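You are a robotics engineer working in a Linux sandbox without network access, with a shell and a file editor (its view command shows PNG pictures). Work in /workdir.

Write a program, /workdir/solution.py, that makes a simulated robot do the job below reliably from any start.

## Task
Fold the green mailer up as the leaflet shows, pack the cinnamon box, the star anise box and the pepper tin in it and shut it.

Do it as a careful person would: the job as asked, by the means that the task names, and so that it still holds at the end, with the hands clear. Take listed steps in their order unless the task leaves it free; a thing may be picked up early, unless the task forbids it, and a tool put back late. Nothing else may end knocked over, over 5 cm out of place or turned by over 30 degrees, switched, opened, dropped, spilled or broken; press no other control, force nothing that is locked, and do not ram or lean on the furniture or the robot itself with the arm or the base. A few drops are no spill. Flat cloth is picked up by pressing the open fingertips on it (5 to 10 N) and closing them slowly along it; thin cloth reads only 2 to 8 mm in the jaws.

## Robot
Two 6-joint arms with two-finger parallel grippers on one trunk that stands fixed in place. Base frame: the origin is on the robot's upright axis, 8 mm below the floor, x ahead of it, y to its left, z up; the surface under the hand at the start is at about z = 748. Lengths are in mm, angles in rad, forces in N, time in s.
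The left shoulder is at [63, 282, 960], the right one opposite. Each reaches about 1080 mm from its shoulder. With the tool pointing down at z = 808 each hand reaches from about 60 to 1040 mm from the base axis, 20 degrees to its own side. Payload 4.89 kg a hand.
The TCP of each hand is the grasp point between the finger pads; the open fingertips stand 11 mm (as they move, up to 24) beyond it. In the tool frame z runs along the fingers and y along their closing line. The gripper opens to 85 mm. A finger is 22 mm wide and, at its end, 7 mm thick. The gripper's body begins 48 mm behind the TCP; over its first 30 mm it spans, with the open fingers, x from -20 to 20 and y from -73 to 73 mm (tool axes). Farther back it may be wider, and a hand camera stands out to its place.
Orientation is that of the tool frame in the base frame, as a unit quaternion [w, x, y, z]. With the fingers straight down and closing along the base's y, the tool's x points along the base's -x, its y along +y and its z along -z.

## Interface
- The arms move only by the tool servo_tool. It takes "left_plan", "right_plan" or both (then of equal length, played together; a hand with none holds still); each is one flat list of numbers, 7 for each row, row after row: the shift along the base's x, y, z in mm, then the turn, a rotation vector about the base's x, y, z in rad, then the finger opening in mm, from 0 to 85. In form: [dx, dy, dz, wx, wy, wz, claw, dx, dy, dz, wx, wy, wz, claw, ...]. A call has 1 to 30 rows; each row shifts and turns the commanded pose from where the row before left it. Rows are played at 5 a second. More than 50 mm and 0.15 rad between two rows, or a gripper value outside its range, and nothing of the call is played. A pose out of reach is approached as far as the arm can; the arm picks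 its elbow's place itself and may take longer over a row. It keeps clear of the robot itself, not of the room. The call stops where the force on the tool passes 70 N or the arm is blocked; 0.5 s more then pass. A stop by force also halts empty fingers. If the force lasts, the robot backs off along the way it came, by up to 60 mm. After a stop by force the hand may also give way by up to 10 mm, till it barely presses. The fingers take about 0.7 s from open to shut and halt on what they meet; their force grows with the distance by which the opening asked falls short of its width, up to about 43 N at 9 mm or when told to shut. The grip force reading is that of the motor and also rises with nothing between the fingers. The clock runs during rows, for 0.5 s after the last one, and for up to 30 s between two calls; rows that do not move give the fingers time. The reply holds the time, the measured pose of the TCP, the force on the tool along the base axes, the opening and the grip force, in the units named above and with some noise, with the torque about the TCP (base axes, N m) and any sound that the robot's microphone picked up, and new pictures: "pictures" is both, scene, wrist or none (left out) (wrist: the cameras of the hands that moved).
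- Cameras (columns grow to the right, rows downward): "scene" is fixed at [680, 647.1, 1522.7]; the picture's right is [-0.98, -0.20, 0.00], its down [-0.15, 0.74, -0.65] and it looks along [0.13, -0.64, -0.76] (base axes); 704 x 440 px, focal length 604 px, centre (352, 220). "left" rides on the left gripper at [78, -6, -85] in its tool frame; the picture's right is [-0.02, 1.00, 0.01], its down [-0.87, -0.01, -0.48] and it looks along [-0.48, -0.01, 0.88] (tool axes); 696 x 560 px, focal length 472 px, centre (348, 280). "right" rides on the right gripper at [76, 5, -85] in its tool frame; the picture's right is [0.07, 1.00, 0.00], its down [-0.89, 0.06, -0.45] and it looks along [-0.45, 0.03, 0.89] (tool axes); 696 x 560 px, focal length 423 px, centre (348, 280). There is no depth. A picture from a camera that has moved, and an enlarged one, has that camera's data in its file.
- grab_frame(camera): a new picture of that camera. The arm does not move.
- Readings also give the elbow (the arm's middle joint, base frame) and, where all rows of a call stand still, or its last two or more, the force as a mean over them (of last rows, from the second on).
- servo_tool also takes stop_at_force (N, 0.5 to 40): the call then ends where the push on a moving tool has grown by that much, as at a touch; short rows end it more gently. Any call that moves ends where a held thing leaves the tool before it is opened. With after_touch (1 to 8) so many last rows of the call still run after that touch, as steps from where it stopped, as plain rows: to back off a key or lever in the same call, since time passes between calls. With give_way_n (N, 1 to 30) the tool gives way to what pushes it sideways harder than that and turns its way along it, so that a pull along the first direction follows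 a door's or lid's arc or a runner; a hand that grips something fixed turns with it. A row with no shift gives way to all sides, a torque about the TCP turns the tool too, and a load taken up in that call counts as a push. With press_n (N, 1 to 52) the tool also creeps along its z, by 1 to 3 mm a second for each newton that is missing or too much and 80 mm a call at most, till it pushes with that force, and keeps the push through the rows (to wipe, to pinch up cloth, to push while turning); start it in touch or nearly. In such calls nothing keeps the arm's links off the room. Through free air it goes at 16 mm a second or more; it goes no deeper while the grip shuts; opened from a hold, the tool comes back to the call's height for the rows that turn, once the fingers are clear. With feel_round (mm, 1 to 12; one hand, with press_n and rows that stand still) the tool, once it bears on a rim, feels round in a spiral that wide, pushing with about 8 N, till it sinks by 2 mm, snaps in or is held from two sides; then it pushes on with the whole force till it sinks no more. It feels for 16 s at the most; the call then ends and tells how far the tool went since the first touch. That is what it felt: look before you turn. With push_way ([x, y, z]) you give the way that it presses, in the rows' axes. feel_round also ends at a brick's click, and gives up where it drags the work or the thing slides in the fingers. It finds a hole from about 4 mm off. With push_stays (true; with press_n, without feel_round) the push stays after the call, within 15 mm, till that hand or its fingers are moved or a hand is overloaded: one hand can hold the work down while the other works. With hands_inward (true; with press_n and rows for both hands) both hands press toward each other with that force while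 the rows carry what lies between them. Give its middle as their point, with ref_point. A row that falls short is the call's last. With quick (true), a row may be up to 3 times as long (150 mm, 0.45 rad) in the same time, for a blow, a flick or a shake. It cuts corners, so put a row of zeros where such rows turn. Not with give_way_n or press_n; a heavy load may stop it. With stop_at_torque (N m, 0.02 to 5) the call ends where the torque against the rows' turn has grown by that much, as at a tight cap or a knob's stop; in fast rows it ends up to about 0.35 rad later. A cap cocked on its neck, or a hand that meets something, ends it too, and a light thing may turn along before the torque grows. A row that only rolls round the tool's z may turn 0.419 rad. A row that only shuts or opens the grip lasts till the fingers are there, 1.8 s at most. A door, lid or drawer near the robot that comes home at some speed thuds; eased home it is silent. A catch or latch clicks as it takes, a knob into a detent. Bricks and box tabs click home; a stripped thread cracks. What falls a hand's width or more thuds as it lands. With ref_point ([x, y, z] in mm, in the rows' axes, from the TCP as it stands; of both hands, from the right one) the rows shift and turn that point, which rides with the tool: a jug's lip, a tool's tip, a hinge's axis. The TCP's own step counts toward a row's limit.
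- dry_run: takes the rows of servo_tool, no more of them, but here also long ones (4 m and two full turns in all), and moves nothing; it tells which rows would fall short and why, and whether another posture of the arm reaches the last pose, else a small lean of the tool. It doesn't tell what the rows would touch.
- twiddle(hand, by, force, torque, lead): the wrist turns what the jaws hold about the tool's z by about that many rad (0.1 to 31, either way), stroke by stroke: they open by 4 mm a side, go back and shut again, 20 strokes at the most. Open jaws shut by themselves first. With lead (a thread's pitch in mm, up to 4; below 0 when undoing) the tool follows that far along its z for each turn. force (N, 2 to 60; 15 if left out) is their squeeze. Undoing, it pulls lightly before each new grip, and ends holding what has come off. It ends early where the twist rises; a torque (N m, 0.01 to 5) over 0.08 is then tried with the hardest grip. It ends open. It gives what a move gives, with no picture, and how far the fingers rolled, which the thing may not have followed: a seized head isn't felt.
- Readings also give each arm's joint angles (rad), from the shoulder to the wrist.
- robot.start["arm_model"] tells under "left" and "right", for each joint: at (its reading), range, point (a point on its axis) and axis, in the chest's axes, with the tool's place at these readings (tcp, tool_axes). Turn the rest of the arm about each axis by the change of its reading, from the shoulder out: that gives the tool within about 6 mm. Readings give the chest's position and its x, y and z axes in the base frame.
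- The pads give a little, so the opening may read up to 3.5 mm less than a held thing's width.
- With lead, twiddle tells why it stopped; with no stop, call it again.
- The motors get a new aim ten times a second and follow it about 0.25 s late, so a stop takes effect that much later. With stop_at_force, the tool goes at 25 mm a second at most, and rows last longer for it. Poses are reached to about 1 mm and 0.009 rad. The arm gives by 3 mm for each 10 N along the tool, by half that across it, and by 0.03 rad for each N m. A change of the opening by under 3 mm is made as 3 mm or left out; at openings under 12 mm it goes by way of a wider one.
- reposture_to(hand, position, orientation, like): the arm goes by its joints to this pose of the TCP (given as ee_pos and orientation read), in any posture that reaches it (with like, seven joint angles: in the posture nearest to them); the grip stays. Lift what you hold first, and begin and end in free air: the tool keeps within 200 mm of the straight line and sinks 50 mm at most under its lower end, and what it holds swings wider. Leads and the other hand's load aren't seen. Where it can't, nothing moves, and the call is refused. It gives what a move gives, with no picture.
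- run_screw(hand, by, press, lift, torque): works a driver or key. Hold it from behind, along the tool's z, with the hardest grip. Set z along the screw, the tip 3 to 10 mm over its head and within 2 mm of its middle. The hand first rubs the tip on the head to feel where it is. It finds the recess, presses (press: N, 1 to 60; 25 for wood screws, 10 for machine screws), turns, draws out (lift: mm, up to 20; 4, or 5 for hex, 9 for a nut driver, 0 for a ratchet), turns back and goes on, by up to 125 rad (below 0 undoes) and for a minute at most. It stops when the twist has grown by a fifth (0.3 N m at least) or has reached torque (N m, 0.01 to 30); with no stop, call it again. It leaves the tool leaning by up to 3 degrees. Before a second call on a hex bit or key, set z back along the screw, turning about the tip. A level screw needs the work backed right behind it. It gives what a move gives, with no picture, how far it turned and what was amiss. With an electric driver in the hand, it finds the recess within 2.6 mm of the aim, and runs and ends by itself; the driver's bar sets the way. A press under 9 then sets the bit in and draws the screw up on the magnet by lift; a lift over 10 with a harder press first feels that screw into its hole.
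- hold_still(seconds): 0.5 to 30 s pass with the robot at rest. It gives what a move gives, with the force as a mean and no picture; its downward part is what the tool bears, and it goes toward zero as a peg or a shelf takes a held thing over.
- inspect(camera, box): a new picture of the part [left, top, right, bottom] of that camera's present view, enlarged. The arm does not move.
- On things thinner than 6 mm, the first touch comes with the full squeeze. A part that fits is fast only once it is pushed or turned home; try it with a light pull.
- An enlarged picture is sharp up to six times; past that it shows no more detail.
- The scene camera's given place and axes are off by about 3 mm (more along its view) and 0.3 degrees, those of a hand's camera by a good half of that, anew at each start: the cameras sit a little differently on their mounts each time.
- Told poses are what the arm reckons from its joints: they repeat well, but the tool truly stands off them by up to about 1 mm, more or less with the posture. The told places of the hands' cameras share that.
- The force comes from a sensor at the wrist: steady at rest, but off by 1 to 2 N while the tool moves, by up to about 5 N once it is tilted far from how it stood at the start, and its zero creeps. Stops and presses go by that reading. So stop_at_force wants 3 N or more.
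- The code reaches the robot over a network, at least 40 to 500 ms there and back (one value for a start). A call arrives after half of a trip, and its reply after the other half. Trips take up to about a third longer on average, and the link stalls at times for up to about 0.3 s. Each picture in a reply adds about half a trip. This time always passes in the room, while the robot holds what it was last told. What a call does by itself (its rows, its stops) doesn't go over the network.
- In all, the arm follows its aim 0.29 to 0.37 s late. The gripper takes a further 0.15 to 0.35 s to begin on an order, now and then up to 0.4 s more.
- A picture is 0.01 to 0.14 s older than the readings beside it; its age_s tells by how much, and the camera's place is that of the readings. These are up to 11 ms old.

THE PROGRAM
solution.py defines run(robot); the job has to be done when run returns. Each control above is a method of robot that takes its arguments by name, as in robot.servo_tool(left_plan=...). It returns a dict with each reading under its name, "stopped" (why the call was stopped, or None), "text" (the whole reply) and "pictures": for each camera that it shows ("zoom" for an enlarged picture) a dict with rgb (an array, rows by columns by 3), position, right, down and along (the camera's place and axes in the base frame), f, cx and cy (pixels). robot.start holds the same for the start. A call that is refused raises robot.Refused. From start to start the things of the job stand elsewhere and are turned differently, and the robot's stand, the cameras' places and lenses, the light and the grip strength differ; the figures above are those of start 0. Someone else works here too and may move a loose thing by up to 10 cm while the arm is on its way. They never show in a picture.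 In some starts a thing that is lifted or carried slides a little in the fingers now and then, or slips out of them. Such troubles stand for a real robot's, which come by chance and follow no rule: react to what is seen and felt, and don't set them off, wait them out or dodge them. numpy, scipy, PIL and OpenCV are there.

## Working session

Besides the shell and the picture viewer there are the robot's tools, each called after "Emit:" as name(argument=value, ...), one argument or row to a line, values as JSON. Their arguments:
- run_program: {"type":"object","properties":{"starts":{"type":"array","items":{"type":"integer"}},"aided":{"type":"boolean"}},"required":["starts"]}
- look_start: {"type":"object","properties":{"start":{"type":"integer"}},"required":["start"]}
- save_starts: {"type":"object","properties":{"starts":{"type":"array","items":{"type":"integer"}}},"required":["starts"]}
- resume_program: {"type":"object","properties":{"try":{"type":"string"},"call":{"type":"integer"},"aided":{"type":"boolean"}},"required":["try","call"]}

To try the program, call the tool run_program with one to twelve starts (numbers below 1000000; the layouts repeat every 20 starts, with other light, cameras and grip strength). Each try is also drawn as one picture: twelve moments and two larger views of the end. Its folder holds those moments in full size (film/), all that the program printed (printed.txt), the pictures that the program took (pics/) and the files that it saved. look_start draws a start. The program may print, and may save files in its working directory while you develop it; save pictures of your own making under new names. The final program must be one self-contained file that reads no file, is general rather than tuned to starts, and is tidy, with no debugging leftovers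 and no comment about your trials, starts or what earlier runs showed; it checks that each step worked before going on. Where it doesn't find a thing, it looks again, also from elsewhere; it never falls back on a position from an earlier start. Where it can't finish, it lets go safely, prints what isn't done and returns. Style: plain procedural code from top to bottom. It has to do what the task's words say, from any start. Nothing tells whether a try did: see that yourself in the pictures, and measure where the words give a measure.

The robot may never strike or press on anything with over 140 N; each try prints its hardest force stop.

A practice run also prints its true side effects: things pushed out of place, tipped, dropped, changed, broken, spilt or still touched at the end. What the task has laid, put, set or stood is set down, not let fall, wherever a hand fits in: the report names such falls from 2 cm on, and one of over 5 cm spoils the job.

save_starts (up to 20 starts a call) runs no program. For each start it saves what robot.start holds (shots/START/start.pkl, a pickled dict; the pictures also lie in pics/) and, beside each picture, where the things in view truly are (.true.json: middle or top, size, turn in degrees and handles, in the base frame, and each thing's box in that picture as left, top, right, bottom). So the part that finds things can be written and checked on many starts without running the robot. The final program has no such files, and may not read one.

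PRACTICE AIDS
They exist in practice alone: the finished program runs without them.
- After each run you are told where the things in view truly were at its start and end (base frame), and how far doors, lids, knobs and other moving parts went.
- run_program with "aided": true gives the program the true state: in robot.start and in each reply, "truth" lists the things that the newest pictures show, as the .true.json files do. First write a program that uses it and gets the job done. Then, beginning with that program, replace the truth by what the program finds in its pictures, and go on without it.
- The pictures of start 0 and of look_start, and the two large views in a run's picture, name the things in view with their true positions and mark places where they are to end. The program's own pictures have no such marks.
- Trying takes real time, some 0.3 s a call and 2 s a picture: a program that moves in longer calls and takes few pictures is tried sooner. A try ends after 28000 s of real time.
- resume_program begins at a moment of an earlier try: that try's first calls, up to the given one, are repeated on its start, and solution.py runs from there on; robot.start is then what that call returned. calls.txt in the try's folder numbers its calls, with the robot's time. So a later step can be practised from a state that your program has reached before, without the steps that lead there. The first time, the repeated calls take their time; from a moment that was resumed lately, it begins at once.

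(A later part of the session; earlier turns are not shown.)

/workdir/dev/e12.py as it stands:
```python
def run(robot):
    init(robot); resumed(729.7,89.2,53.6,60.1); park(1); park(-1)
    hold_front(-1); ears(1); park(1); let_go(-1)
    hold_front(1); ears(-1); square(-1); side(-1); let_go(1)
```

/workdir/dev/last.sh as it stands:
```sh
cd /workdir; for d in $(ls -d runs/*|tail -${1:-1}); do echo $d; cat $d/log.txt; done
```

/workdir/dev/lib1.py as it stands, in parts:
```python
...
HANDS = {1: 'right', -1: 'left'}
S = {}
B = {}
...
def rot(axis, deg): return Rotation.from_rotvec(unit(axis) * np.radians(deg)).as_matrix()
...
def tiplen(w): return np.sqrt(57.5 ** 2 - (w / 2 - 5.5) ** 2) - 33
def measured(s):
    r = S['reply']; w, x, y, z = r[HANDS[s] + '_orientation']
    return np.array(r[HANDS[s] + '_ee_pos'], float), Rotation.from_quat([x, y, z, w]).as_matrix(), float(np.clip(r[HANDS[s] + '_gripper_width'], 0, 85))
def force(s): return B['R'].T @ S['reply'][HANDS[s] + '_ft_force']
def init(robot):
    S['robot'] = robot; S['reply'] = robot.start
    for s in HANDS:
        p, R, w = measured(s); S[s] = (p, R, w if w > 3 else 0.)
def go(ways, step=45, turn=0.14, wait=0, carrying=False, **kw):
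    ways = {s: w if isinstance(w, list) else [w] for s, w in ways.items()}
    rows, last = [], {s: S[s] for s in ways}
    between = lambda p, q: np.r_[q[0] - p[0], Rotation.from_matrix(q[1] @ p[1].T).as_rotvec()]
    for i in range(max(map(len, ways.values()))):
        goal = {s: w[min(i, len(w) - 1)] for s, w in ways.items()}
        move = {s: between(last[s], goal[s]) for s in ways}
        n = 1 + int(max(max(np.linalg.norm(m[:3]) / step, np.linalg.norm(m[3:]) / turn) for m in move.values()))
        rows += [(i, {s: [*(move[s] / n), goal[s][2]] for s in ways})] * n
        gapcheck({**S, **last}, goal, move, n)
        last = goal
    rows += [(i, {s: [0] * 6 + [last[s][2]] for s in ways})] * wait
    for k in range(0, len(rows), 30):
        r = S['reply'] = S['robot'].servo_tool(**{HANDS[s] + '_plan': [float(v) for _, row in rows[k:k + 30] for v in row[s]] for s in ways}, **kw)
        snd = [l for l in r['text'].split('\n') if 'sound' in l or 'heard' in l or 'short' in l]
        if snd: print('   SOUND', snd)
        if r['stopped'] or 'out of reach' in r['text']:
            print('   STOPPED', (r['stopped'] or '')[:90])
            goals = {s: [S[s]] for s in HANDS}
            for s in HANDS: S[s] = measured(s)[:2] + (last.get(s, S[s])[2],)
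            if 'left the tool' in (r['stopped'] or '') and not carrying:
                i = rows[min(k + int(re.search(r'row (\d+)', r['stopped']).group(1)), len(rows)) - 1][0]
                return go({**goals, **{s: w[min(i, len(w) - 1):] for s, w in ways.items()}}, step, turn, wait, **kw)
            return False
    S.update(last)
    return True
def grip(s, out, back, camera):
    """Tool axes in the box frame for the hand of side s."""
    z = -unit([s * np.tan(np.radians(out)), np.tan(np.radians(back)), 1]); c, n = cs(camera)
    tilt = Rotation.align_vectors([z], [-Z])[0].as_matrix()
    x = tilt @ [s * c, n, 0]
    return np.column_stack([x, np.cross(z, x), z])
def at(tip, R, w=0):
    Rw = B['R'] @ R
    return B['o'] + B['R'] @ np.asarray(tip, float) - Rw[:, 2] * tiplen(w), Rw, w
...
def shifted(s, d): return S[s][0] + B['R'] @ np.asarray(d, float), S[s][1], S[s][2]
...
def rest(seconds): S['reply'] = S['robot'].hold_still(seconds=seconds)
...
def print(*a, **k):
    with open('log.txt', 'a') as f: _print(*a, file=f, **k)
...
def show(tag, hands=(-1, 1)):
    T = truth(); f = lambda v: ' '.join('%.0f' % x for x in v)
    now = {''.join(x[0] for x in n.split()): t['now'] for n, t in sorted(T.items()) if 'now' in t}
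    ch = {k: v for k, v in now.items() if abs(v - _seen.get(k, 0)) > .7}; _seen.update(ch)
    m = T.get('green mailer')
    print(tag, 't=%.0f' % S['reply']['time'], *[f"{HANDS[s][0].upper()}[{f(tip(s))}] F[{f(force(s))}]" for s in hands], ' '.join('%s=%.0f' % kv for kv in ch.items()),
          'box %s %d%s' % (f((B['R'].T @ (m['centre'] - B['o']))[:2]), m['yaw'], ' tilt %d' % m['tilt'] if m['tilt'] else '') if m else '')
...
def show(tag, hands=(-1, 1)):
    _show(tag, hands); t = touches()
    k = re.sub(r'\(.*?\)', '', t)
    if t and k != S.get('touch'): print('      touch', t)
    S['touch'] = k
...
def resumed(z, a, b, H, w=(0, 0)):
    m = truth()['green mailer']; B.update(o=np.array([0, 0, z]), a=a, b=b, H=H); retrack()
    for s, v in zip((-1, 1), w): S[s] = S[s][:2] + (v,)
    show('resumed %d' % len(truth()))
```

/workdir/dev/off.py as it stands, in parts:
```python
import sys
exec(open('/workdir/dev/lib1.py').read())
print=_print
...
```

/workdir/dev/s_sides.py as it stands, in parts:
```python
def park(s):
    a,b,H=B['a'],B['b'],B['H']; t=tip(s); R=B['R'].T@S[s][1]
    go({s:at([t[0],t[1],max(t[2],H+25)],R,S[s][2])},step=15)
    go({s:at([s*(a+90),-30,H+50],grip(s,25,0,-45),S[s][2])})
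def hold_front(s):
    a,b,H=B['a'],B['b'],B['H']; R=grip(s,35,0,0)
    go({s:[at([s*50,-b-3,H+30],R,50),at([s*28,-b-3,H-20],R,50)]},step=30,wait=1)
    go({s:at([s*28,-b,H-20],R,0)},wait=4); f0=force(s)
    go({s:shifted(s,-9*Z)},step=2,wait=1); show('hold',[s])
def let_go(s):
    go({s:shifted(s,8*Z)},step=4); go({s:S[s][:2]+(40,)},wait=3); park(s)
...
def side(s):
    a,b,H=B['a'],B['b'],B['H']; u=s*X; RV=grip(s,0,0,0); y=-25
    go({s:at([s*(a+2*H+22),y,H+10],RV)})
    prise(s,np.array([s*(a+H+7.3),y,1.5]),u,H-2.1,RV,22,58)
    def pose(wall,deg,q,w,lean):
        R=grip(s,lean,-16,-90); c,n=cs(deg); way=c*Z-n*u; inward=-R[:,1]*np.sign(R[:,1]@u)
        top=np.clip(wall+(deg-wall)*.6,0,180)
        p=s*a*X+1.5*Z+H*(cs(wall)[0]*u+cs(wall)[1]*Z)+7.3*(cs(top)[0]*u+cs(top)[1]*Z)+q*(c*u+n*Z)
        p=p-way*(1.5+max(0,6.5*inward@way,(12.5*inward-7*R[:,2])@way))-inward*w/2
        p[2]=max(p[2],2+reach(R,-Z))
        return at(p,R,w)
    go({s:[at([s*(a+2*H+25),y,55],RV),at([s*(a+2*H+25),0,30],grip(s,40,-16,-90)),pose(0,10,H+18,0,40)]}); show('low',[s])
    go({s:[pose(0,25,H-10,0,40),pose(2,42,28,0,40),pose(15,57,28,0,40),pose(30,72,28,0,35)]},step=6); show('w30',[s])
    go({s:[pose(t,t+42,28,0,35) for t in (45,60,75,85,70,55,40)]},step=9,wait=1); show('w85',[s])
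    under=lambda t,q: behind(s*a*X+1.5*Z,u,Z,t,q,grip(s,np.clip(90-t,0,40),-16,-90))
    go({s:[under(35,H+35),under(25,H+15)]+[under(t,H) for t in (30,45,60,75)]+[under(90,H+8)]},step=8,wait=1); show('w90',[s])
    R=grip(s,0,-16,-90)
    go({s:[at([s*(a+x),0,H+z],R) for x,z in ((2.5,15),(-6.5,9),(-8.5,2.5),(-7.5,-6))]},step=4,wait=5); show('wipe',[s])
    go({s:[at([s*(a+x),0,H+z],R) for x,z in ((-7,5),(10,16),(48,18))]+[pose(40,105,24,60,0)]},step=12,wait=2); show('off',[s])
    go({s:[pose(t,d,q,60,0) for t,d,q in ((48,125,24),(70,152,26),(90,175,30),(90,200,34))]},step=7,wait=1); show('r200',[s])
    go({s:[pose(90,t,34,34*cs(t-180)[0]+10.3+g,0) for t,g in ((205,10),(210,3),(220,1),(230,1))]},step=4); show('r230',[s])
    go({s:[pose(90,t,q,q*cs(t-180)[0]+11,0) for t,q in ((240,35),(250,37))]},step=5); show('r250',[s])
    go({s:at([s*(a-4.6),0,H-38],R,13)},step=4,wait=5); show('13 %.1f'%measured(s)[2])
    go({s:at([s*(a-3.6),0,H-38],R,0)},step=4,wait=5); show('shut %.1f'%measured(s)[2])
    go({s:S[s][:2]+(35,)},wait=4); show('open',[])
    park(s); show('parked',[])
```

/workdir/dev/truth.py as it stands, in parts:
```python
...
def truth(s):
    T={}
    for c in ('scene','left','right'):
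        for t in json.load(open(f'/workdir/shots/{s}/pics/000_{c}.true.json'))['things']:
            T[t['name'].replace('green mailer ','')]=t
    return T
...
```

Emit:
run_program(
  starts=[9],
  aided=true,
)

```text
start 9: the program ran to its end; ended at 342 s after 113 calls; force stops 0; side effects: none; picture: runs/033_start9/film.png
truly, at the start (base frame, mm): green mailer middle [584.0, 18.0, 732.0], turned -100.0 degrees; cinnamon box middle [738.0, 213.0, 739.0], turned 139.0 degrees; green mailer inside top [589.0, 18.0, 733.0], turned -100.0 degrees; star anise box middle [603.0, 369.0, 739.0], turned 61.0 degrees; pepper tin middle [618.0, -360.0, 739.0], turned 90.0 degrees; green mailer left inner wall middle [618.0, 202.0, 732.0], turned to -0.0 degrees (shut 90.0, open 0.0); green mailer left wall top middle [612.0, 170.0, 732.0], turned to -0.0 degrees (shut 90.0, open 0.0); green mailer left outer wall middle [606.0, 136.0, 732.0], turned to -0.0 degrees (shut 90.0, open 0.0); green mailer left front ear middle [523.0, 141.0, 732.0], turned to -0.0 degrees (shut 90.0, open 0.0); green mailer left back ear middle [685.0, 111.0, 732.0], turned to 0.0 degrees (shut 90.0, open 0.0); green mailer right inner wall middle [551.0, -165.0, 732.0], turned to -0.0 degrees (shut 90.0, open 0.0); green mailer right wall top middle [557.0, -133.0, 732.0], turned to -0.0 degrees (shut 90.0, open 0.0); green mailer right outer wall middle [563.0, -100.0, 732.0], turned to -0.0 degrees (shut 90.0, open 0.0); green mailer right front ear middle [484.0, -74.0, 732.0], turned to -0.0 degrees (shut 90.0, open 0.0); green mailer right back ear middle [646.0, -104.0, 732.0], turned to 0.0 degrees (shut 90.0, open 0.0); green mailer front wall middle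 [502.0, 33.0, 732.0], turned to 0.0 degrees (shut 90.0, open 0.0)
truly, at the end (base frame, mm): green mailer middle [585.0, 16.0, 732.0], turned -100.0 degrees; cinnamon box middle [705.0, 181.0, 739.0], turned 143.0 degrees; green mailer inside top [589.0, 15.0, 733.0], turned -100.0 degrees; star anise box middle [603.0, 369.0, 739.0], turned 61.0 degrees; green mailer right lid wing middle [620.0, -92.0, 845.0], turned to 1.3 degrees (shut 90.0, open 0.0); green mailer left lid wing middle [655.0, 105.0, 845.0], turned to 1.2 degrees (shut 90.0, open 0.0); green mailer left wall top middle [600.0, 100.0, 793.0], turned to 80.0 degrees (shut 90.0, open 0.0); green mailer right inner wall middle [552.0, -168.0, 732.0], turned to -0.0 degrees (shut 90.0, open 0.0); green mailer right wall top middle [558.0, -136.0, 732.0], turned to 0.0 degrees (shut 90.0, open 0.0); green mailer right front ear middle [541.0, -62.0, 761.0], turned to 93.7 degrees (shut 90.0, open 0.0); green mailer left outer wall middle [601.0, 104.0, 762.0], turned to 89.6 degrees (shut 90.0, open 0.0); green mailer left inner wall middle [600.0, 97.0, 764.0], turned to 99.2 degrees (shut 90.0, open 0.0); green mailer right outer wall middle [564.0, -102.0, 732.0], turned to 0.0 degrees (shut 90.0, open 0.0); green mailer right back ear middle [600.0, -73.0, 761.0], turned to 93.6 degrees (shut 90.0, open 0.0); green mailer left back ear middle [630.0, 95.0, 761.0], turned to 89.5 degrees (shut 90.0, open 0.0); green mailer lid middle [638.0, 6.0, 845.0], turned to 0.4 degrees (shut 90.0, open 0.0)
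truly, parts that move: green mailer left inner wall turns from 90 (shut) to 0 (open) degrees: -0 at the start, -0 to 100.7 on the way, 99.2 at the end; green mailer left wall top turns from 90 (shut) to 0 (open) degrees: -0 at the start, -0.5 to 98.4 on the way, 80 at the end; green mailer left outer wall turns from 90 (shut) to 0 (open) degrees: -0 at the start, -0.1 to 90.9 on the way, 89.6 at the end; green mailer left front ear turns from 90 (shut) to 0 (open) degrees: -0 at the start, -11.9 to 172 on the way, 89.5 at the end; green mailer left back ear turns from 90 (shut) to 0 (open) degrees: 0 at the start, -55.4 to 172 on the way, 89.5 at the end; green mailer right inner wall turns from 90 (shut) to 0 (open) degrees: -0 at the start, -0 to -0 on the way, -0 at the end; green mailer right wall top turns from 90 (shut) to 0 (open) degrees: -0 at the start, -0 to -0 on the way, 0 at the end; green mailer right outer wall turns from 90 (shut) to 0 (open) degrees: -0 at the start, -0 to 1.1 on the way, 0 at the end
```

```bash
cd /workdir && sh dev/last.sh | tail -n +18| cut -c1-130
```

```text
press 44 t=111 L[-175 1 8] F[4 -6 44] bw=46 box -1 2 -99
back160 t=119 L[-175 1 8] F[2 -5 44] R[30 15 36] F[1 9 18] bw=147 lbe=-22 l=0 rbe=-22 row=0 box -2 -0 -100
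  rel t=138 lbe=-30 rbe=-30 box -2 -0 -100
front160 t=148 L[-176 2 8] F[3 -1 43] R[25 -16 34] F[-1 -7 6] bw=93 fw=141 lfe=-7 rfe=-7 box -3 7 -98
  rel t=168 fw=85 lfe=-1 rfe=-1 box -3 7 -98
   STOPPED stopped in row 4 (left hand): the held thing left the tool; the commanded pose is now the 
hold t=183 L[-28 -53 40] F[-2 -3 23] bw=92 fw=90 box 0 0 -100
ear90 t=191 R[93 19 24] F[-0 0 -3] rbe=89 box 0 -1 -101
ear176 t=194 R[50 42 15] F[1 -3 0] bw=78 rbe=172 box 0 0 -100
  rel t=198 rbe=94 box 0 0 -100
ear90 t=205 R[96 -21 19] F[0 -0 -0] rfe=90 box 0 0 -100
ear176 t=209 R[53 -37 20] F[3 5 -1] rfe=172 box 0 0 -100
  rel t=212 rfe=94 box 0 0 -100
hold t=229 R[27 -53 42] F[-0 -3 20]  box 1 0 -100
ear90 t=237 L[-92 19 23] F[-2 1 -1] bw=92 lbe=89 box 1 0 -100
ear176 t=240 L[-51 43 13] F[-0 -1 -0] bw=75 lbe=172 box 1 0 -100
  rel t=244 lbe=94 box 1 0 -100
ear90 t=252 L[-97 -21 17] F[-2 -0 0] lfe=88 box 1 0 -100
ear176 t=255 L[-54 -37 19] F[-4 4 -1] lfe=172 box 1 0 -100
  rel t=258 lfe=94 box 1 0 -100
square t=264 L[-106 61 125] F[-2 0 -0] bw=92 box 1 0 -100
 rel t=267  box 1 0 -100
in 6.1 t=280 L[-227 -26 1] F[-21 -1 9] R[27 -53 41] F[14 -3 19]  box 1 0 -100
prised t=284 L[-201 -25 49] F[-10 1 11] R[27 -53 41] F[14 -2 18] liw=54 low=-0 lwt=3 box 1 0 -100
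  rel t=286 liw=24 lwt=0 box 1 0 -100
low t=290 L[-236 -2 8] F[-1 1 -0]  box 1 0 -100
w30 t=295 L[-164 -2 60] F[-2 1 -1] liw=38 low=29 lwt=7 box 1 0 -100
w85 t=300 L[-151 -3 73] F[-1 0 -0] bw=90 liw=27 llw=1 low=45 lwt=2 box 3 2 -100
w90 t=306 L[-102 -2 70] F[-1 1 0] liw=31 low=85 lwt=4 box 3 2 -100
      touch l:link-liw(-3)
wipe t=311 L[-81 -2 66] F[-5 -6 28] lbe=107 lfe=107 liw=19 low=91 lwt=92 box 3 2 -100
off t=314 L[-171 -3 74] F[1 1 -1] lbe=94 lfe=94 liw=21 low=50 lwt=50 box 3 2 -100
r200 t=319 L[-79 -3 55] F[-0 1 0] liw=35 low=88 lwt=79 box 3 2 -100
r230 t=321 L[-74 -3 38] F[0 1 1] lbe=91 lfe=91 liw=45 lwt=96 box 3 2 -100
r250 t=322 L[-79 -3 28] F[2 -0 2] lbe=90 lfe=90 liw=62 lwt=98 box 3 2 -100
13 19.2 t=325 L[-80 -3 28] F[8 -2 12] R[28 -53 40] F[1 1 14] liw=79 lwt=87 box 3 2 -100
shut 16.6 t=327 L[-82 -3 28] F[9 -0 13] R[28 -53 40] F[0 0 14] liw=90 lwt=80 box 2 1 -100
open t=330 liw=101 low=90 lwt=78 box 2 1 -100
parked t=335 liw=100 lwt=80 box 2 1 -100
```

```bash
cd /workdir && tail -9 runs/033*/calls.txt; python3 - <<'E'
s=open('dev/lib1.py').read()
s=s.replace("snd = [l for l in r['text'].split('\\n') if 'sound' in l or 'heard' in l or 'short' in l]","snd = [l[:150] for l in r['text'].split('\\n') if not re.match('time|left_|right_|chest|left joints|right joints|stopped', l)]")
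open('dev/lib1.py','w').write(s)
open('dev/e12.py','w').write('''def run(robot):
    init(robot); resumed(729.7,89.2,53.6,60.1,(23.6,0)); s=-1; a=B['a']; R=grip(s,0,-16,-90)
    B['o']-=B['R']@[2,1,0]
    for w,z in ((26,20),(25,15),(21,15),(17,15),(13,15),(9,15),(5,15)):
        go({s:at([s*(a+1.5-max(w,10.3)/2),0,z],R,w)},step=4,wait=5); show('w%d %.1f %.0f'%(w,measured(s)[2],S['reply']['left_grasp_force']),[s])
    go({s:S[s][:2]+(30,)},wait=4); show('open',[])
    park(s); show('parked',[]); print(S['reply']['left_mean force'] if 'left_mean force' in S['reply'] else '')
    for k in range(4): go({s:S[s]},wait=3); print(S['reply']['left_mean force'],S['reply']['left_ft_force'])
''')
E
cat dev/lib1.py dev/s_walls.py dev/s_sides.py dev/e12.py > solution.py
```

```text
105 325.1 s servo_tool
106 327.1 s servo_tool
107 330.3 s servo_tool
108 332.2 s servo_tool
109 334.6 s servo_tool
110 336.0 s servo_tool
111 338.2 s servo_tool
112 339.7 s servo_tool
113 341.7 s servo_tool
```

Emit:
resume_program(
  try="033_start9",
  call=104,
  aided=true,
)

```text
start 9: the program ran to its end; ended at 351 s after 14 calls; force stops 0; side effects: spice mailer front is still touched; picture: runs/034_start9/film.png
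truly, at the start (base frame, mm): green mailer middle [584.0, 18.0, 732.0], turned -100.0 degrees; cinnamon box middle [738.0, 213.0, 739.0], turned 139.0 degrees; green mailer inside top [589.0, 18.0, 733.0], turned -100.0 degrees; star anise box middle [603.0, 369.0, 739.0], turned 61.0 degrees; pepper tin middle [618.0, -360.0, 739.0], turned 90.0 degrees; green mailer left inner wall middle [618.0, 202.0, 732.0], turned to -0.0 degrees (shut 90.0, open 0.0); green mailer left wall top middle [612.0, 170.0, 732.0], turned to -0.0 degrees (shut 90.0, open 0.0); green mailer left outer wall middle [606.0, 136.0, 732.0], turned to -0.0 degrees (shut 90.0, open 0.0); green mailer left front ear middle [523.0, 141.0, 732.0], turned to -0.0 degrees (shut 90.0, open 0.0); green mailer left back ear middle [685.0, 111.0, 732.0], turned to 0.0 degrees (shut 90.0, open 0.0); green mailer right inner wall middle [551.0, -165.0, 732.0], turned to -0.0 degrees (shut 90.0, open 0.0); green mailer right wall top middle [557.0, -133.0, 732.0], turned to -0.0 degrees (shut 90.0, open 0.0); green mailer right outer wall middle [563.0, -100.0, 732.0], turned to -0.0 degrees (shut 90.0, open 0.0); green mailer right front ear middle [484.0, -74.0, 732.0], turned to -0.0 degrees (shut 90.0, open 0.0); green mailer right back ear middle [646.0, -104.0, 732.0], turned to 0.0 degrees (shut 90.0, open 0.0); green mailer front wall middle [502.0, 33.0, 732.0], turned to 0.0 degrees (shut 90.0, open 0.0)
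truly, at the end (base frame, mm): green mailer middle [587.0, 16.0, 732.0], turned -100.0 degrees; cinnamon box middle [705.0, 181.0, 739.0], turned 143.0 degrees; star anise box middle [603.0, 369.0, 739.0], turned 61.0 degrees; pepper tin middle [618.0, -360.0, 739.0], turned 90.0 degrees; green mailer front wall middle [534.0, 26.0, 762.0], turned to 89.7 degrees (shut 90.0, open 0.0); green mailer right front ear middle [542.0, -62.0, 761.0], turned to 93.7 degrees (shut 90.0, open 0.0); green mailer right back ear middle [602.0, -72.0, 761.0], turned to 93.6 degrees (shut 90.0, open 0.0); green mailer right outer wall middle [566.0, -102.0, 732.0], turned to 0.1 degrees (shut 90.0, open 0.0); green mailer back wall middle [640.0, 7.0, 762.0], turned to 89.8 degrees (shut 90.0, open 0.0); green mailer left lid wing middle [657.0, 106.0, 845.0], turned to 1.2 degrees (shut 90.0, open 0.0); green mailer left wall top middle [602.0, 101.0, 793.0], turned to 80.5 degrees (shut 90.0, open 0.0); green mailer lid middle [640.0, 7.0, 845.0], turned to 0.4 degrees (shut 90.0, open 0.0); green mailer left front ear middle [572.0, 106.0, 761.0], turned to 89.5 degrees (shut 90.0, open 0.0); green mailer left inner wall middle [601.0, 97.0, 764.0], turned to 98.7 degrees (shut 90.0, open 0.0); green mailer left outer wall middle [603.0, 104.0, 762.0], turned to 89.6 degrees (shut 90.0, open 0.0); green mailer left back ear middle [632.0, 95.0, 761.0], turned to 89.5 degrees (shut 90.0, open 0.0)
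truly, parts that move: green mailer left inner wall turns from 90 (shut) to 0 (open) degrees: -0 at the start, -0 to 109.5 on the way, 98.7 at the end; green mailer left wall top turns from 90 (shut) to 0 (open) degrees: -0 at the start, -0.5 to 98.4 on the way, 80.5 at the end; green mailer left outer wall turns from 90 (shut) to 0 (open) degrees: -0 at the start, -0.1 to 90.9 on the way, 89.6 at the end; green mailer left front ear turns from 90 (shut) to 0 (open) degrees: -0 at the start, -11.9 to 172 on the way, 89.5 at the end; green mailer left back ear turns from 90 (shut) to 0 (open) degrees: 0 at the start, -55.4 to 172 on the way, 89.5 at the end; green mailer right inner wall turns from 90 (shut) to 0 (open) degrees: -0 at the start, -0 to -0 on the way, -0 at the end; green mailer right wall top turns from 90 (shut) to 0 (open) degrees: -0 at the start, -0 to -0 on the way, 0 at the end; green mailer right outer wall turns from 90 (shut) to 0 (open) degrees: -0 at the start, -0 to 1.1 on the way, 0.1 at the end
```

```bash
cd /workdir && sh dev/last.sh | cut -c1-170
```

```text
runs/034_start9
resumed 16 t=322 L[-81 -4 29] F[2 -0 2] R[25 -54 40] F[3 -0 16] bw=90 fw=90 lbe=90 lfe=90 liw=62 llw=1 low=89 lwt=98 rbe=94 rfe=94 box 0 0 -100
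w26 26.9 0 t=325 L[-78 -1 19] F[1 1 0]  box 2 1 -100
w25 25.9 6 t=327 L[-77 0 17] F[3 1 5] liw=63 lwt=98 box 2 1 -100
w21 22.7 7 t=329 L[-79 0 17] F[6 1 5] liw=76 lwt=89 box 1 1 -100
w17 18.2 5 t=332 L[-81 0 17] F[5 1 6] liw=92 lwt=78 box 1 1 -100
w13 15.4 10 t=334 L[-83 0 17] F[5 0 5] liw=100 lwt=73 box 1 1 -100
w9 10.2 4 t=336 L[-86 0 17] F[4 0 5] liw=110 low=90 lwt=69 box 1 1 -100
      touch l:knuckle-lwt(1) l:knuckle-liw(1)
   SOUND ['heard: click']
w5 9.3 21 t=338 L[-86 0 16] F[1 1 4] liw=100 lwt=80 box 1 1 -100
open t=341 liw=99 box 1 1 -100
parked t=345 rlw=1 box 1 1 -100

[0.62, 0.25, 0.31] [0.6, 0.4, 0.3]
[0.6, 0.24, 0.32] [0.7, 0.3, 0.2]
[0.61, 0.29, 0.29] [0.5, 0.3, 0.8]
[0.55, 0.28, 0.33] [0.5, 0.3, 0.4]
```

```bash
cd /workdir && cat dev/truth.py dev/rect.py; python3 - <<'E'
import sys; sys.path.insert(0,'dev')
from truth import *
import numpy as np
for s in range(20):
    T=truth(s)
    if isinstance(T,list): T={t['name']:t for t in T}
    g=lambda k:[v for n,v in T.items() if n.endswith(k)]
    m=g('mailer')[0]; c=np.array(m['centre']); y=np.radians(m['yaw']); R=np.array([[np.cos(y),np.sin(y)],[-np.sin(y),np.cos(y)]])
    out=f"{s:2d} c={c[:2].astype(int)} yaw {m['yaw']:.0f} a={m['size'][0]/2:.0f} b={m['size'][1]/2:.0f}"
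    for k in ('cinnamon box','anise box','tin'):
        t=g(k)
        if t: t=t[0]; out+=f" | {'x'.join('%.0f'%v for v in t['size'])} @{(R@(np.array(t['centre'])-c)[:2]).astype(int)}"
        else: out+=' | -'
    print(out)
E
```

```text
import json,pickle,numpy as np
def truth(s):
    T={}
    for c in ('scene','left','right'):
        for t in json.load(open(f'/workdir/shots/{s}/pics/000_{c}.true.json'))['things']:
            T[t['name'].replace('green mailer ','')]=t
    return T
def start(s): return pickle.load(open(f'/workdir/shots/{s}/start.pkl','rb'))
import json,numpy as np,cv2
from PIL import Image
def loadpic(f):
    p=json.load(open(f[:-4]+'.json')); p={k:(np.array(v) if isinstance(v,list) else v) for k,v in p.items()}
    p['rgb']=np.array(Image.open(f).convert('RGB')); return p
def proj(p,P):
    d=P-p['position']; z=d@p['along']; return p['cx']+p['f']*(d@p['right'])/z-0.5, p['cy']+p['f']*(d@p['down'])/z-0.5
def rect(ps,o,ex,ey,xr,yr,sc,grid=10):
    X,Y=np.meshgrid(np.arange(xr[0],xr[1],1/sc),np.arange(yr[1],yr[0],-1/sc))
    P=np.array(o)+X[...,None]*np.array(ex)+Y[...,None]*np.array(ey)
    out=np.zeros(X.shape+(3,),np.uint8)
    for p in ps:
        u,v=proj(p,P); h,w=p['rgb'].shape[:2]; ok=(u>=-.5)&(u<=w-.5)&(v>=-.5)&(v<=h-.5)
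        out[ok]=cv2.remap(p['rgb'],u.astype('f4'),v.astype('f4'),cv2.INTER_CUBIC,borderMode=cv2.BORDER_REPLICATE)[ok]
    out=(255*(out/255.)**0.7).astype(np.uint8)
    if grid:
        g=out.copy()
        for x in range(int(np.ceil(xr[0]/grid))*grid,xr[1],grid):
            c=int(round((x-xr[0])*sc)); cv2.line(g,(c,0),(c,9999),(255,255,0) if x%50==0 else (255,255,255))
        for y in range(int(np.ceil(yr[0]/grid))*grid,yr[1],grid):
            c=int(round((yr[1]-y)*sc)); cv2.line(g,(0,c),(9999,c),(255,255,0) if y%50==0 else (255,255,255))
        out=cv2.addWeighted(out,.75,g,.25,0)
        for x in range(int(np.ceil(xr[0]/50))*50,xr[1],50): cv2.putText(out,str(x),(int((x-xr[0])*sc),12),0,.45,(255,0,0))
        for y in range(int(np.ceil(yr[0]/50))*50,yr[1],50): cv2.putText(out,str(y),(0,int((yr[1]-y)*sc)),0,.45,(255,0,0))
    return out
 0 c=[637   8] yaw -93 a=94 b=52 | 75x30x19 @[-145  280] | 51x39x19 @[226 248] | 44x44x19 @[-198  113]
 1 c=[675 -47] yaw 58 a=94 b=56 | 74x30x17 @[179 266] | 48x37x19 @[ -89 -235] | 43x43x18 @[204 108]
 2 c=[685  19] yaw -55 a=90 b=56 | 73x29x19 @[ 265 -199] | 54x41x19 @[-271   25] | 48x48x19 @[-266  137]
 3 c=[510  -5] yaw -113 a=85 b=52 | 71x29x18 @[-202 -247] | 49x37x18 @[-107 -158] | 45x45x19 @[211 180]
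 4 c=[421  63] yaw -81 a=88 b=51 | 75x30x19 @[-222   97] | 54x42x18 @[308   4] | 44x44x18 @[-322  -35]
 5 c=[354  35] yaw -90 a=90 b=51 | 70x28x18 @[-288    6] | 48x37x17 @[353  -1] | 44x44x18 @[-220  169]
 6 c=[735  25] yaw -75 a=80 b=57 | 80x32x19 @[-188  182] | 52x40x17 @[-312  -23] | 45x45x18 @[368 -69]
 7 c=[437  43] yaw -99 a=80 b=56 | 79x32x19 @[-295  -48] | 49x38x18 @[-207 -124] | 43x43x18 @[319   3]
 8 c=[646 115] yaw -82 a=84 b=56 | 70x28x17 @[501 -79] | 48x37x18 @[-174 -104] | 48x48x18 @[-256   43]
 9 c=[584  18] yaw -100 a=89 b=54 | 74x30x17 @[-218  117] | 51x39x17 @[-348  -42] | 46x46x18 @[366  99]
10 c=[795  31] yaw -70 a=86 b=50 | 70x28x19 @[-287   22] | 54x41x17 @[-182  101] | 45x45x19 @[ 265 -142]
11 c=[440 -52] yaw -59 a=91 b=54 | 77x31x17 @[-305   86] | 55x42x18 @[-373  210] | 43x43x17 @[  90 -183]
12 c=[597 -12] yaw -131 a=89 b=54 | 72x29x17 @[-315  -33] | 55x43x18 @[-241 -102] | 48x48x19 @[247 102]
13 c=[665  73] yaw -104 a=85 b=50 | 71x28x18 @[401 161] | 52x40x17 @[-168 -136] | 48x48x17 @[-237   36]
14 c=[662  26] yaw -88 a=96 b=54 | 70x28x19 @[321  74] | 52x40x17 @[-203  202] | 44x44x17 @[-261  -27]
15 c=[434 -64] yaw -93 a=90 b=52 | 79x31x19 @[-308  116] | 50x38x18 @[-437   56] | 43x43x18 @[232  -2]
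16 c=[417 -52] yaw -52 a=86 b=57 | 81x32x18 @[-245  157] | 49x38x19 @[ 125 -225] | 46x46x17 @[-172  274]
17 c=[760  12] yaw -160 a=90 b=56 | 70x28x18 @[-214 -104] | 51x39x17 @[291 123] | 48x48x19 @[-161 -208]
18 c=[381  -8] yaw -80 a=84 b=51 | 75x30x19 @[-263  -27] | 54x41x19 @[-247  164] | 43x43x17 @[262  -7]
19 c=[494 -29] yaw -101 a=95 b=56 | 72x29x17 @[306 -64] | 56x43x17 @[-372   98] | 49x49x17 @[-199  183]
```

```bash
cd /workdir
python3 - <<'E'
s=open('dev/s_sides.py').read()
s=s[:s.index("    go({s:[pose(90,t,q,q*cs")]+'''    go({s:[pose(90,240,35,28.5,0)]+[at([s*(a+1.5-w/2),0,z],R,w) for w,z in ((26,H-38),(24,H-44))]},step=5); show('r250',[s])
    for w in (19,14,9,3): go({s:at([s*(a+1.5-max(w,10.3)/2),0,H-44],R,w)},wait=5)
    rest(1); show('shut %.1f'%measured(s)[2])
    go({s:S[s][:2]+(35,)},wait=4); show('open',[])
    park(s); show('parked',[])
'''
s=s.replace("R=grip(s,35,0,0)\n","R=grip(s,45,0,0); x=s*(a-52)\n").replace("[s*50,-b-3,H+30]","[x,-b-3,H+30]").replace("[s*28,-b-3,H-20]","[x,-b-3,H-17]").replace("[s*28,-b,H-20]","[x,-b,H-17]")
open('dev/s_sides.py','w').write(s)
open('dev/s_pack.py','w').write('''def pack_item(name,end):
    a,b,H=B['a'],B['b'],B['H']; t=S['items'][name]; c=np.array(t['centre']); length,width,height=t['size']
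    s=1 if c[1]<B['o'][1] else -1
    yaw=-90 if 'tin' in name else (t['yaw']-90+180)%180-180
    Ri=rot(Z,yaw); lean=grip(s,0,-22 if end else -5,-90); R=Ri@lean; off=0 if end else 15-length/2
    hold_front(-s)
    p=np.array([c[0],c[1],B['o'][2]+7])+off*Ri[:,1]; w=width-3
    pose=lambda z,w:(p+z*Z-R[:,2]*tiplen(width),R,w)
    go({s:[pose(110,width+24),pose(30,width+24)]}); go({s:pose(0,width+24)},step=8,wait=1)
    go({s:pose(0,w)},wait=4); show('grasp %.1f of %.1f, %.0f N'%(measured(s)[2],width,S['reply'][HANDS[s]+'_grasp_force']),[s])
    x=end*(a-44-width/2); y=min(b-5-length/2,4 if not end else 99)+off
    go({s:[pose(110,w),at([x,y-10,H+45],lean,w),at([x,y,H+15],lean,w)]},step=30,carrying=True,wait=3); f0=force(s); print(S['reply'][HANDS[s]+'_mean force'])
    go({s:at([x,y,18],lean,w)},step=10); go({s:at([x,y,9],lean,w)},step=2,wait=2); show('down',[s])
    go({s:S[s][:2]+(width+7,)},wait=3); go({s:shifted(s,22*Z)},step=8,wait=3); print(S['reply'][HANDS[s]+'_mean force'])
    if end:
        x0=x-end*(width/2+18); x1=end*(a-(16 if 'tin' in name else 19)-width-12.5)
        go({s:at([x,y,36],lean)},wait=3); go({s:[at([x0,y,36],lean),at([x0,y,10],lean)]},step=12); go({s:at([x1,y,10],lean)},step=4,wait=2); show('pushed',[s])
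        go({s:shifted(s,-6*end*X)})
    park(s); let_go(-s)
    for n,t in truth().items():
        if n in S['items']: print(n,B['R'].T@(t['centre']-B['o']),t['yaw'])
def pack():
    for name,end in (('star anise box',1),('pepper tin',-1),('cinnamon box',0)):
        S['items'].update({n:t for n,t in truth().items() if n in S['items']}); pack_item(name,end)
''')
open('dev/e12.py','w').write('''def run(robot):
    init(robot); resumed(729.7,89.2,53.6,60.1,(35,40))
    hold_front(-1); side(1); let_go(-1)
    S['reply']=robot.servo_tool(left_plan=[0]*6+[40],right_plan=[0]*6+[35],pictures='both')
    S['items']={'pepper tin':dict(centre=[618,-360,739],size=[46,46,18],yaw=90)}; S['items'].update({n:t for n,t in truth().items() if n.endswith('box')}); pack()
''')
E
cat dev/lib1.py dev/s_walls.py dev/s_sides.py dev/s_pack.py dev/e12.py > solution.py
```

```text
(no output)
```

Emit:
resume_program(
  try="033_start9",
  call=113,
  aided=true,
)

```text
start 9: the program ran to its end; ended at 561 s after 92 calls; force stops 1, the hardest at 70 N; side effects: none; picture: runs/035_start9/film.png
truly, at the start (base frame, mm): green mailer middle [584.0, 18.0, 732.0], turned -100.0 degrees; cinnamon box middle [738.0, 213.0, 739.0], turned 139.0 degrees; green mailer inside top [589.0, 18.0, 733.0], turned -100.0 degrees; star anise box middle [603.0, 369.0, 739.0], turned 61.0 degrees; pepper tin middle [618.0, -360.0, 739.0], turned 90.0 degrees; green mailer left inner wall middle [618.0, 202.0, 732.0], turned to -0.0 degrees (shut 90.0, open 0.0); green mailer left wall top middle [612.0, 170.0, 732.0], turned to -0.0 degrees (shut 90.0, open 0.0); green mailer left outer wall middle [606.0, 136.0, 732.0], turned to -0.0 degrees (shut 90.0, open 0.0);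 green mailer left front ear middle [523.0, 141.0, 732.0], turned to -0.0 degrees (shut 90.0, open 0.0); green mailer left back ear middle [685.0, 111.0, 732.0], turned to 0.0 degrees (shut 90.0, open 0.0); green mailer right inner wall middle [551.0, -165.0, 732.0], turned to -0.0 degrees (shut 90.0, open 0.0); green mailer right wall top middle [557.0, -133.0, 732.0], turned to -0.0 degrees (shut 90.0, open 0.0); green mailer right outer wall middle [563.0, -100.0, 732.0], turned to -0.0 degrees (shut 90.0, open 0.0); green mailer right front ear middle [484.0, -74.0, 732.0], turned to -0.0 degrees (shut 90.0, open 0.0); green mailer right back ear middle [646.0, -104.0, 732.0], turned to 0.0 degrees (shut 90.0, open 0.0); green mailer front wall middle [502.0, 33.0, 732.0], turned to 0.0 degrees (shut 90.0, open 0.0)
truly, at the end (base frame, mm): green mailer middle [587.0, 15.0, 732.0], turned -99.0 degrees; cinnamon box middle [598.0, 1.0, 748.0], turned 165.0 degrees; pepper tin middle [621.0, 37.0, 742.0], turned 83.0 degrees; green mailer right lid wing middle [609.0, -78.0, 846.0], turned to 60.9 degrees (shut 90.0, open 0.0); green mailer right wall top middle [574.0, -70.0, 793.0], turned to 85.0 degrees (shut 90.0, open 0.0); green mailer left wall top middle [601.0, 100.0, 793.0], turned to 81.0 degrees (shut 90.0, open 0.0); green mailer left lid wing middle [634.0, 89.0, 846.0], turned to 82.9 degrees (shut 90.0, open 0.0); green mailer right outer wall middle [573.0, -73.0, 762.0], turned to 89.6 degrees (shut 90.0, open 0.0); green mailer left outer wall middle [602.0, 103.0, 762.0], turned to 89.6 degrees (shut 90.0, open 0.0); green mailer right inner wall middle [574.0, -66.0, 763.0], turned to 94.3 degrees (shut 90.0, open 0.0); green mailer left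 inner wall middle [601.0, 96.0, 764.0], turned to 98.2 degrees (shut 90.0, open 0.0); green mailer lid middle [643.0, 6.0, 845.0], turned to -1.0 degrees (shut 90.0, open 0.0); green mailer front wall middle [534.0, 24.0, 762.0], turned to 89.9 degrees (shut 90.0, open 0.0); green mailer tuck flap middle [645.0, 6.0, 924.0], turned to -0.1 degrees (shut 90.0, open 0.0); green mailer back wall middle [641.0, 6.0, 762.0], turned to 89.4 degrees (shut 90.0, open 0.0); mailer leaflet middle [955.0, -123.0, 863.0], turned -103.0 degrees
truly, parts that move: green mailer left inner wall turns from 90 (shut) to 0 (open) degrees: -0 at the start, -0 to 100.7 on the way, 98.2 at the end; green mailer left wall top turns from 90 (shut) to 0 (open) degrees: -0 at the start, -0 to 98.4 on the way, 81 at the end; green mailer left outer wall turns from 90 (shut) to 0 (open) degrees: -0 at the start, -0 to 89.6 on the way, 89.6 at the end; green mailer left front ear turns from 90 (shut) to 0 (open) degrees: -0 at the start, -0 to 89.9 on the way, 89.5 at the end; green mailer left back ear turns from 90 (shut) to 0 (open) degrees: 0 at the start, 0 to 0 on the way, 0 at the end; green mailer right inner wall turns from 90 (shut) to 0 (open) degrees: -0 at the start, -0 to 99.2 on the way, 94.3 at the end; green mailer right wall top turns from 90 (shut) to 0 (open) degrees: -0 at the start, -0 to 85 on the way, 85 at the end; green mailer right outer wall turns from 90 (shut) to 0 (open) degrees: -0 at the start, -0.1 to 91 on the way, 89.6 at the end
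```

```bash
cd /workdir && sh dev/last.sh | cut -c1-150
```

```text
runs/035_start9
resumed 16 t=342 L[-180 -32 110] F[-0 0 0] R[177 -30 113] F[-1 1 -1] bw=90 fw=90 lfe=90 liw=99 llw=1 low=90 lwt=80 rbe=94 rfe=94 box 0 0 -100
hold t=348 L[-37 -53 43] F[1 -3 24]  box 1 0 -100
      touch l:knuckle-lwt(1) l:knuckle-liw(1)
   SOUND ['heard: click']
in 4.0 t=357 L[-38 -53 43] F[-10 -3 23] R[227 -24 1] F[20 -1 12]  box 0 0 -100
      touch l:knuckle-fw(1)
prised t=361 L[-38 -53 43] F[-10 -3 23] R[201 -24 49] F[8 0 10] riw=53 box 0 0 -100
      touch l:knuckle-fw(1) l:knuckle-lwt(1) l:knuckle-liw(1)
  rel t=363 riw=24 box 0 0 -100
low t=367 R[235 0 8] F[-1 1 -2]  box 0 0 -100
w30 t=372 R[164 0 60] F[1 -0 -2] riw=39 row=29 box 0 0 -100
w85 t=378 R[151 0 72] F[-1 0 -2] riw=26 row=47 box 0 0 -100
w90 t=384 R[101 1 69] F[1 1 0] riw=28 row=88 box 0 0 -100
      touch l:knuckle-fw(1) r:link-riw(-4) l:knuckle-lwt(1) l:knuckle-liw(1)
wipe t=388 R[80 1 66] F[7 -1 27] rbe=107 rfe=107 riw=12 row=91 box -1 1 -100
      touch r:link-riw(-4) l:knuckle-lwt(1) l:knuckle-liw(1)
off t=391 R[170 -0 73] F[-0 0 -0] rbe=94 rfe=94 riw=21 row=50 box -1 1 -100
      touch l:knuckle-lwt(1) l:knuckle-liw(1)
r200 t=396 R[78 0 54] F[-0 0 1] riw=34 row=87 box -0 1 -100
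      touch r:palm-riw(-4) l:knuckle-lwt(1) l:knuckle-liw(1)
   STOPPED stopped in row 6 (right hand): the held thing left the tool; the commanded pose is now the
r230 t=400 R[75 0 38] F[-1 1 2] rbe=93 rfe=93 riw=43 row=89 box -1 1 -100
      touch r:link-riw(-6) l:knuckle-lwt(1) l:knuckle-liw(1)
r250 t=402 R[78 0 22] F[-1 -2 11] rbe=91 rfe=91 riw=62 box -1 1 -100
      touch r:link-rwt(0) r:link-riw(-6) l:knuckle-lwt(1) l:knuckle-liw(1)
   SOUND ['heard: click']
   STOPPED stopped in row 6 (right hand): the held thing left the tool; the commanded pose is now the
shut 9.3 t=415 L[-38 -52 42] F[-3 -3 25] R[86 0 16] F[-0 1 0] rbe=90 rfe=90 riw=99 box -0 1 -100
      touch r:knuckle-row(1) r:knuckle-rwt(1) r:knuckle-riw(-8) l:knuckle-lwt(1) l:knuckle-liw(1)
open t=417 riw=98 box -0 1 -100
      touch r:knuckle-riw(-8) l:knuckle-lwt(1) l:knuckle-liw(1)
parked t=422  box -0 1 -100
      touch l:knuckle-lwt(1) l:knuckle-liw(1)
hold t=437 R[37 -52 44] F[-1 -3 20] rlw=1 rwt=81 box 1 1 -100
grasp 38.7 of 39.0, 12 N t=445 L[-351 -43 8] F[0 2 2]  box 1 1 -100
   HANDS GAP 6 link
   HANDS GAP 3 link
[1.96, 0.07, -0.75]
   HANDS GAP -5 link
   HANDS GAP -6 drv
down t=455 L[23 27 26] F[-19 7 32] riw=95 rwt=84 box 4 2 -101
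      touch r:knuckle-fw(1) r:link-row(1) r:knuckle-rwt(0) r:knuckle-riw(0)
   HANDS GAP -9 drv
   HANDS GAP -6 drv
[14.13, 16.76, -2.79]
   HANDS GAP -4 link
   HANDS GAP 2 link
   HANDS GAP 12 link
   HANDS GAP -4 link
pushed t=466 L[13 24 10] F[-23 5 -0]  box 8 3 -101
      touch r:knuckle-rwt(1) r:knuckle-riw(1)
   HANDS GAP -3 link
   HANDS GAP -1 link
cinnamon box [-183.3   89.5    9.3] 143.0
star anise box [39.  26.2 12.3] -4.0
hold t=485 L[-36 -53 43] F[2 -2 25]  box 1 0 -100
grasp 46.1 of 46.0, 18 N t=491 R[365 98 8] F[-0 -0 -0]  box 0 0 -100
      touch l:knuckle-fw(1)
   HANDS GAP 8 box
   HANDS GAP 6 box
[-0.02, 0.38, -0.61]
   HANDS GAP -5 link
   HANDS GAP -5 link
down t=501 R[-20 29 21] F[17 5 21] l=-1 rlw=80 rwt=85 box -3 2 -99
      touch l:link-low(1) l:knuckle-lwt(-1) l:knuckle-liw(-1)
   HANDS GAP -5 link
   HANDS GAP -5 link
[2.93, -12.13, -2.61]
   HANDS GAP -3 link
   HANDS GAP 2 link
   HANDS GAP -5 link
   SOUND ['stops so far: 1, the hardest at 70 N']
   STOPPED stopped in row 8 (right hand): the force on the tool passed its limit at 70 N (the reading
pushed t=511 R[-1 27 18] F[1 -1 1] liw=98 lwt=81 box -2 2 -99
      touch l:knuckle-fw(1) l:knuckle-lwt(-0) l:knuckle-liw(-0)
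   HANDS GAP 9 knuckle
   SOUND ['stops so far: 1, the hardest at 70 N']
   SOUND ['stops so far: 1, the hardest at 70 N']
   SOUND ['stops so far: 1, the hardest at 70 N']
   SOUND ['stops so far: 1, the hardest at 70 N']
   SOUND ['stops so far: 1, the hardest at 70 N']
   SOUND ['stops so far: 1, the hardest at 70 N']
   SOUND ['stops so far: 1, the hardest at 70 N']
cinnamon box [-183.3   89.5    9.3] 143.0
star anise box [42.2 25.7 12.3] -4.0
   SOUND ['stops so far: 1, the hardest at 70 N']
   SOUND ['stops so far: 1, the hardest at 70 N']
   SOUND ['stops so far: 1, the hardest at 70 N']
hold t=530 R[36 -53 42] F[-0 -2 22] l=-0 rlw=61 box -2 1 -100
      touch r:knuckle-rwt(1) r:knuckle-riw(1)
   SOUND ['stops so far: 1, the hardest at 70 N']
   SOUND ['stops so far: 1, the hardest at 70 N']
   SOUND ['stops so far: 1, the hardest at 70 N']
grasp 29.1 of 30.0, 8 N t=536 L[-193 70 7] F[-1 1 -0]  box -2 1 -100
   SOUND ['stops so far: 1, the hardest at 70 N']
[1.45, 0.0, -0.34]
   HANDS GAP 6 link
   SOUND ['stops so far: 1, the hardest at 70 N']
   HANDS GAP 2 link
   SOUND ['stops so far: 1, the hardest at 70 N']
down t=546 L[1 -18 10] F[-0 1 2] llw=83 riw=94 box 0 3 -101
   HANDS GAP 0 link
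   SOUND ['stops so far: 1, the hardest at 70 N']
   HANDS GAP 4 link
   SOUND ['stops so far: 1, the hardest at 70 N']
[1.03, 0.37, -0.46]
   SOUND ['stops so far: 1, the hardest at 70 N']
   SOUND ['stops so far: 1, the hardest at 70 N']
   SOUND ['stops so far: 1, the hardest at 70 N']
   SOUND ['stops so far: 1, the hardest at 70 N']
   SOUND ['stops so far: 1, the hardest at 70 N']
   SOUND ['stops so far: 1, the hardest at 70 N']
cinnamon box [12.5 15.4 18.3] 165.0
star anise box [47.9 27.7 12.3] -5.0
```

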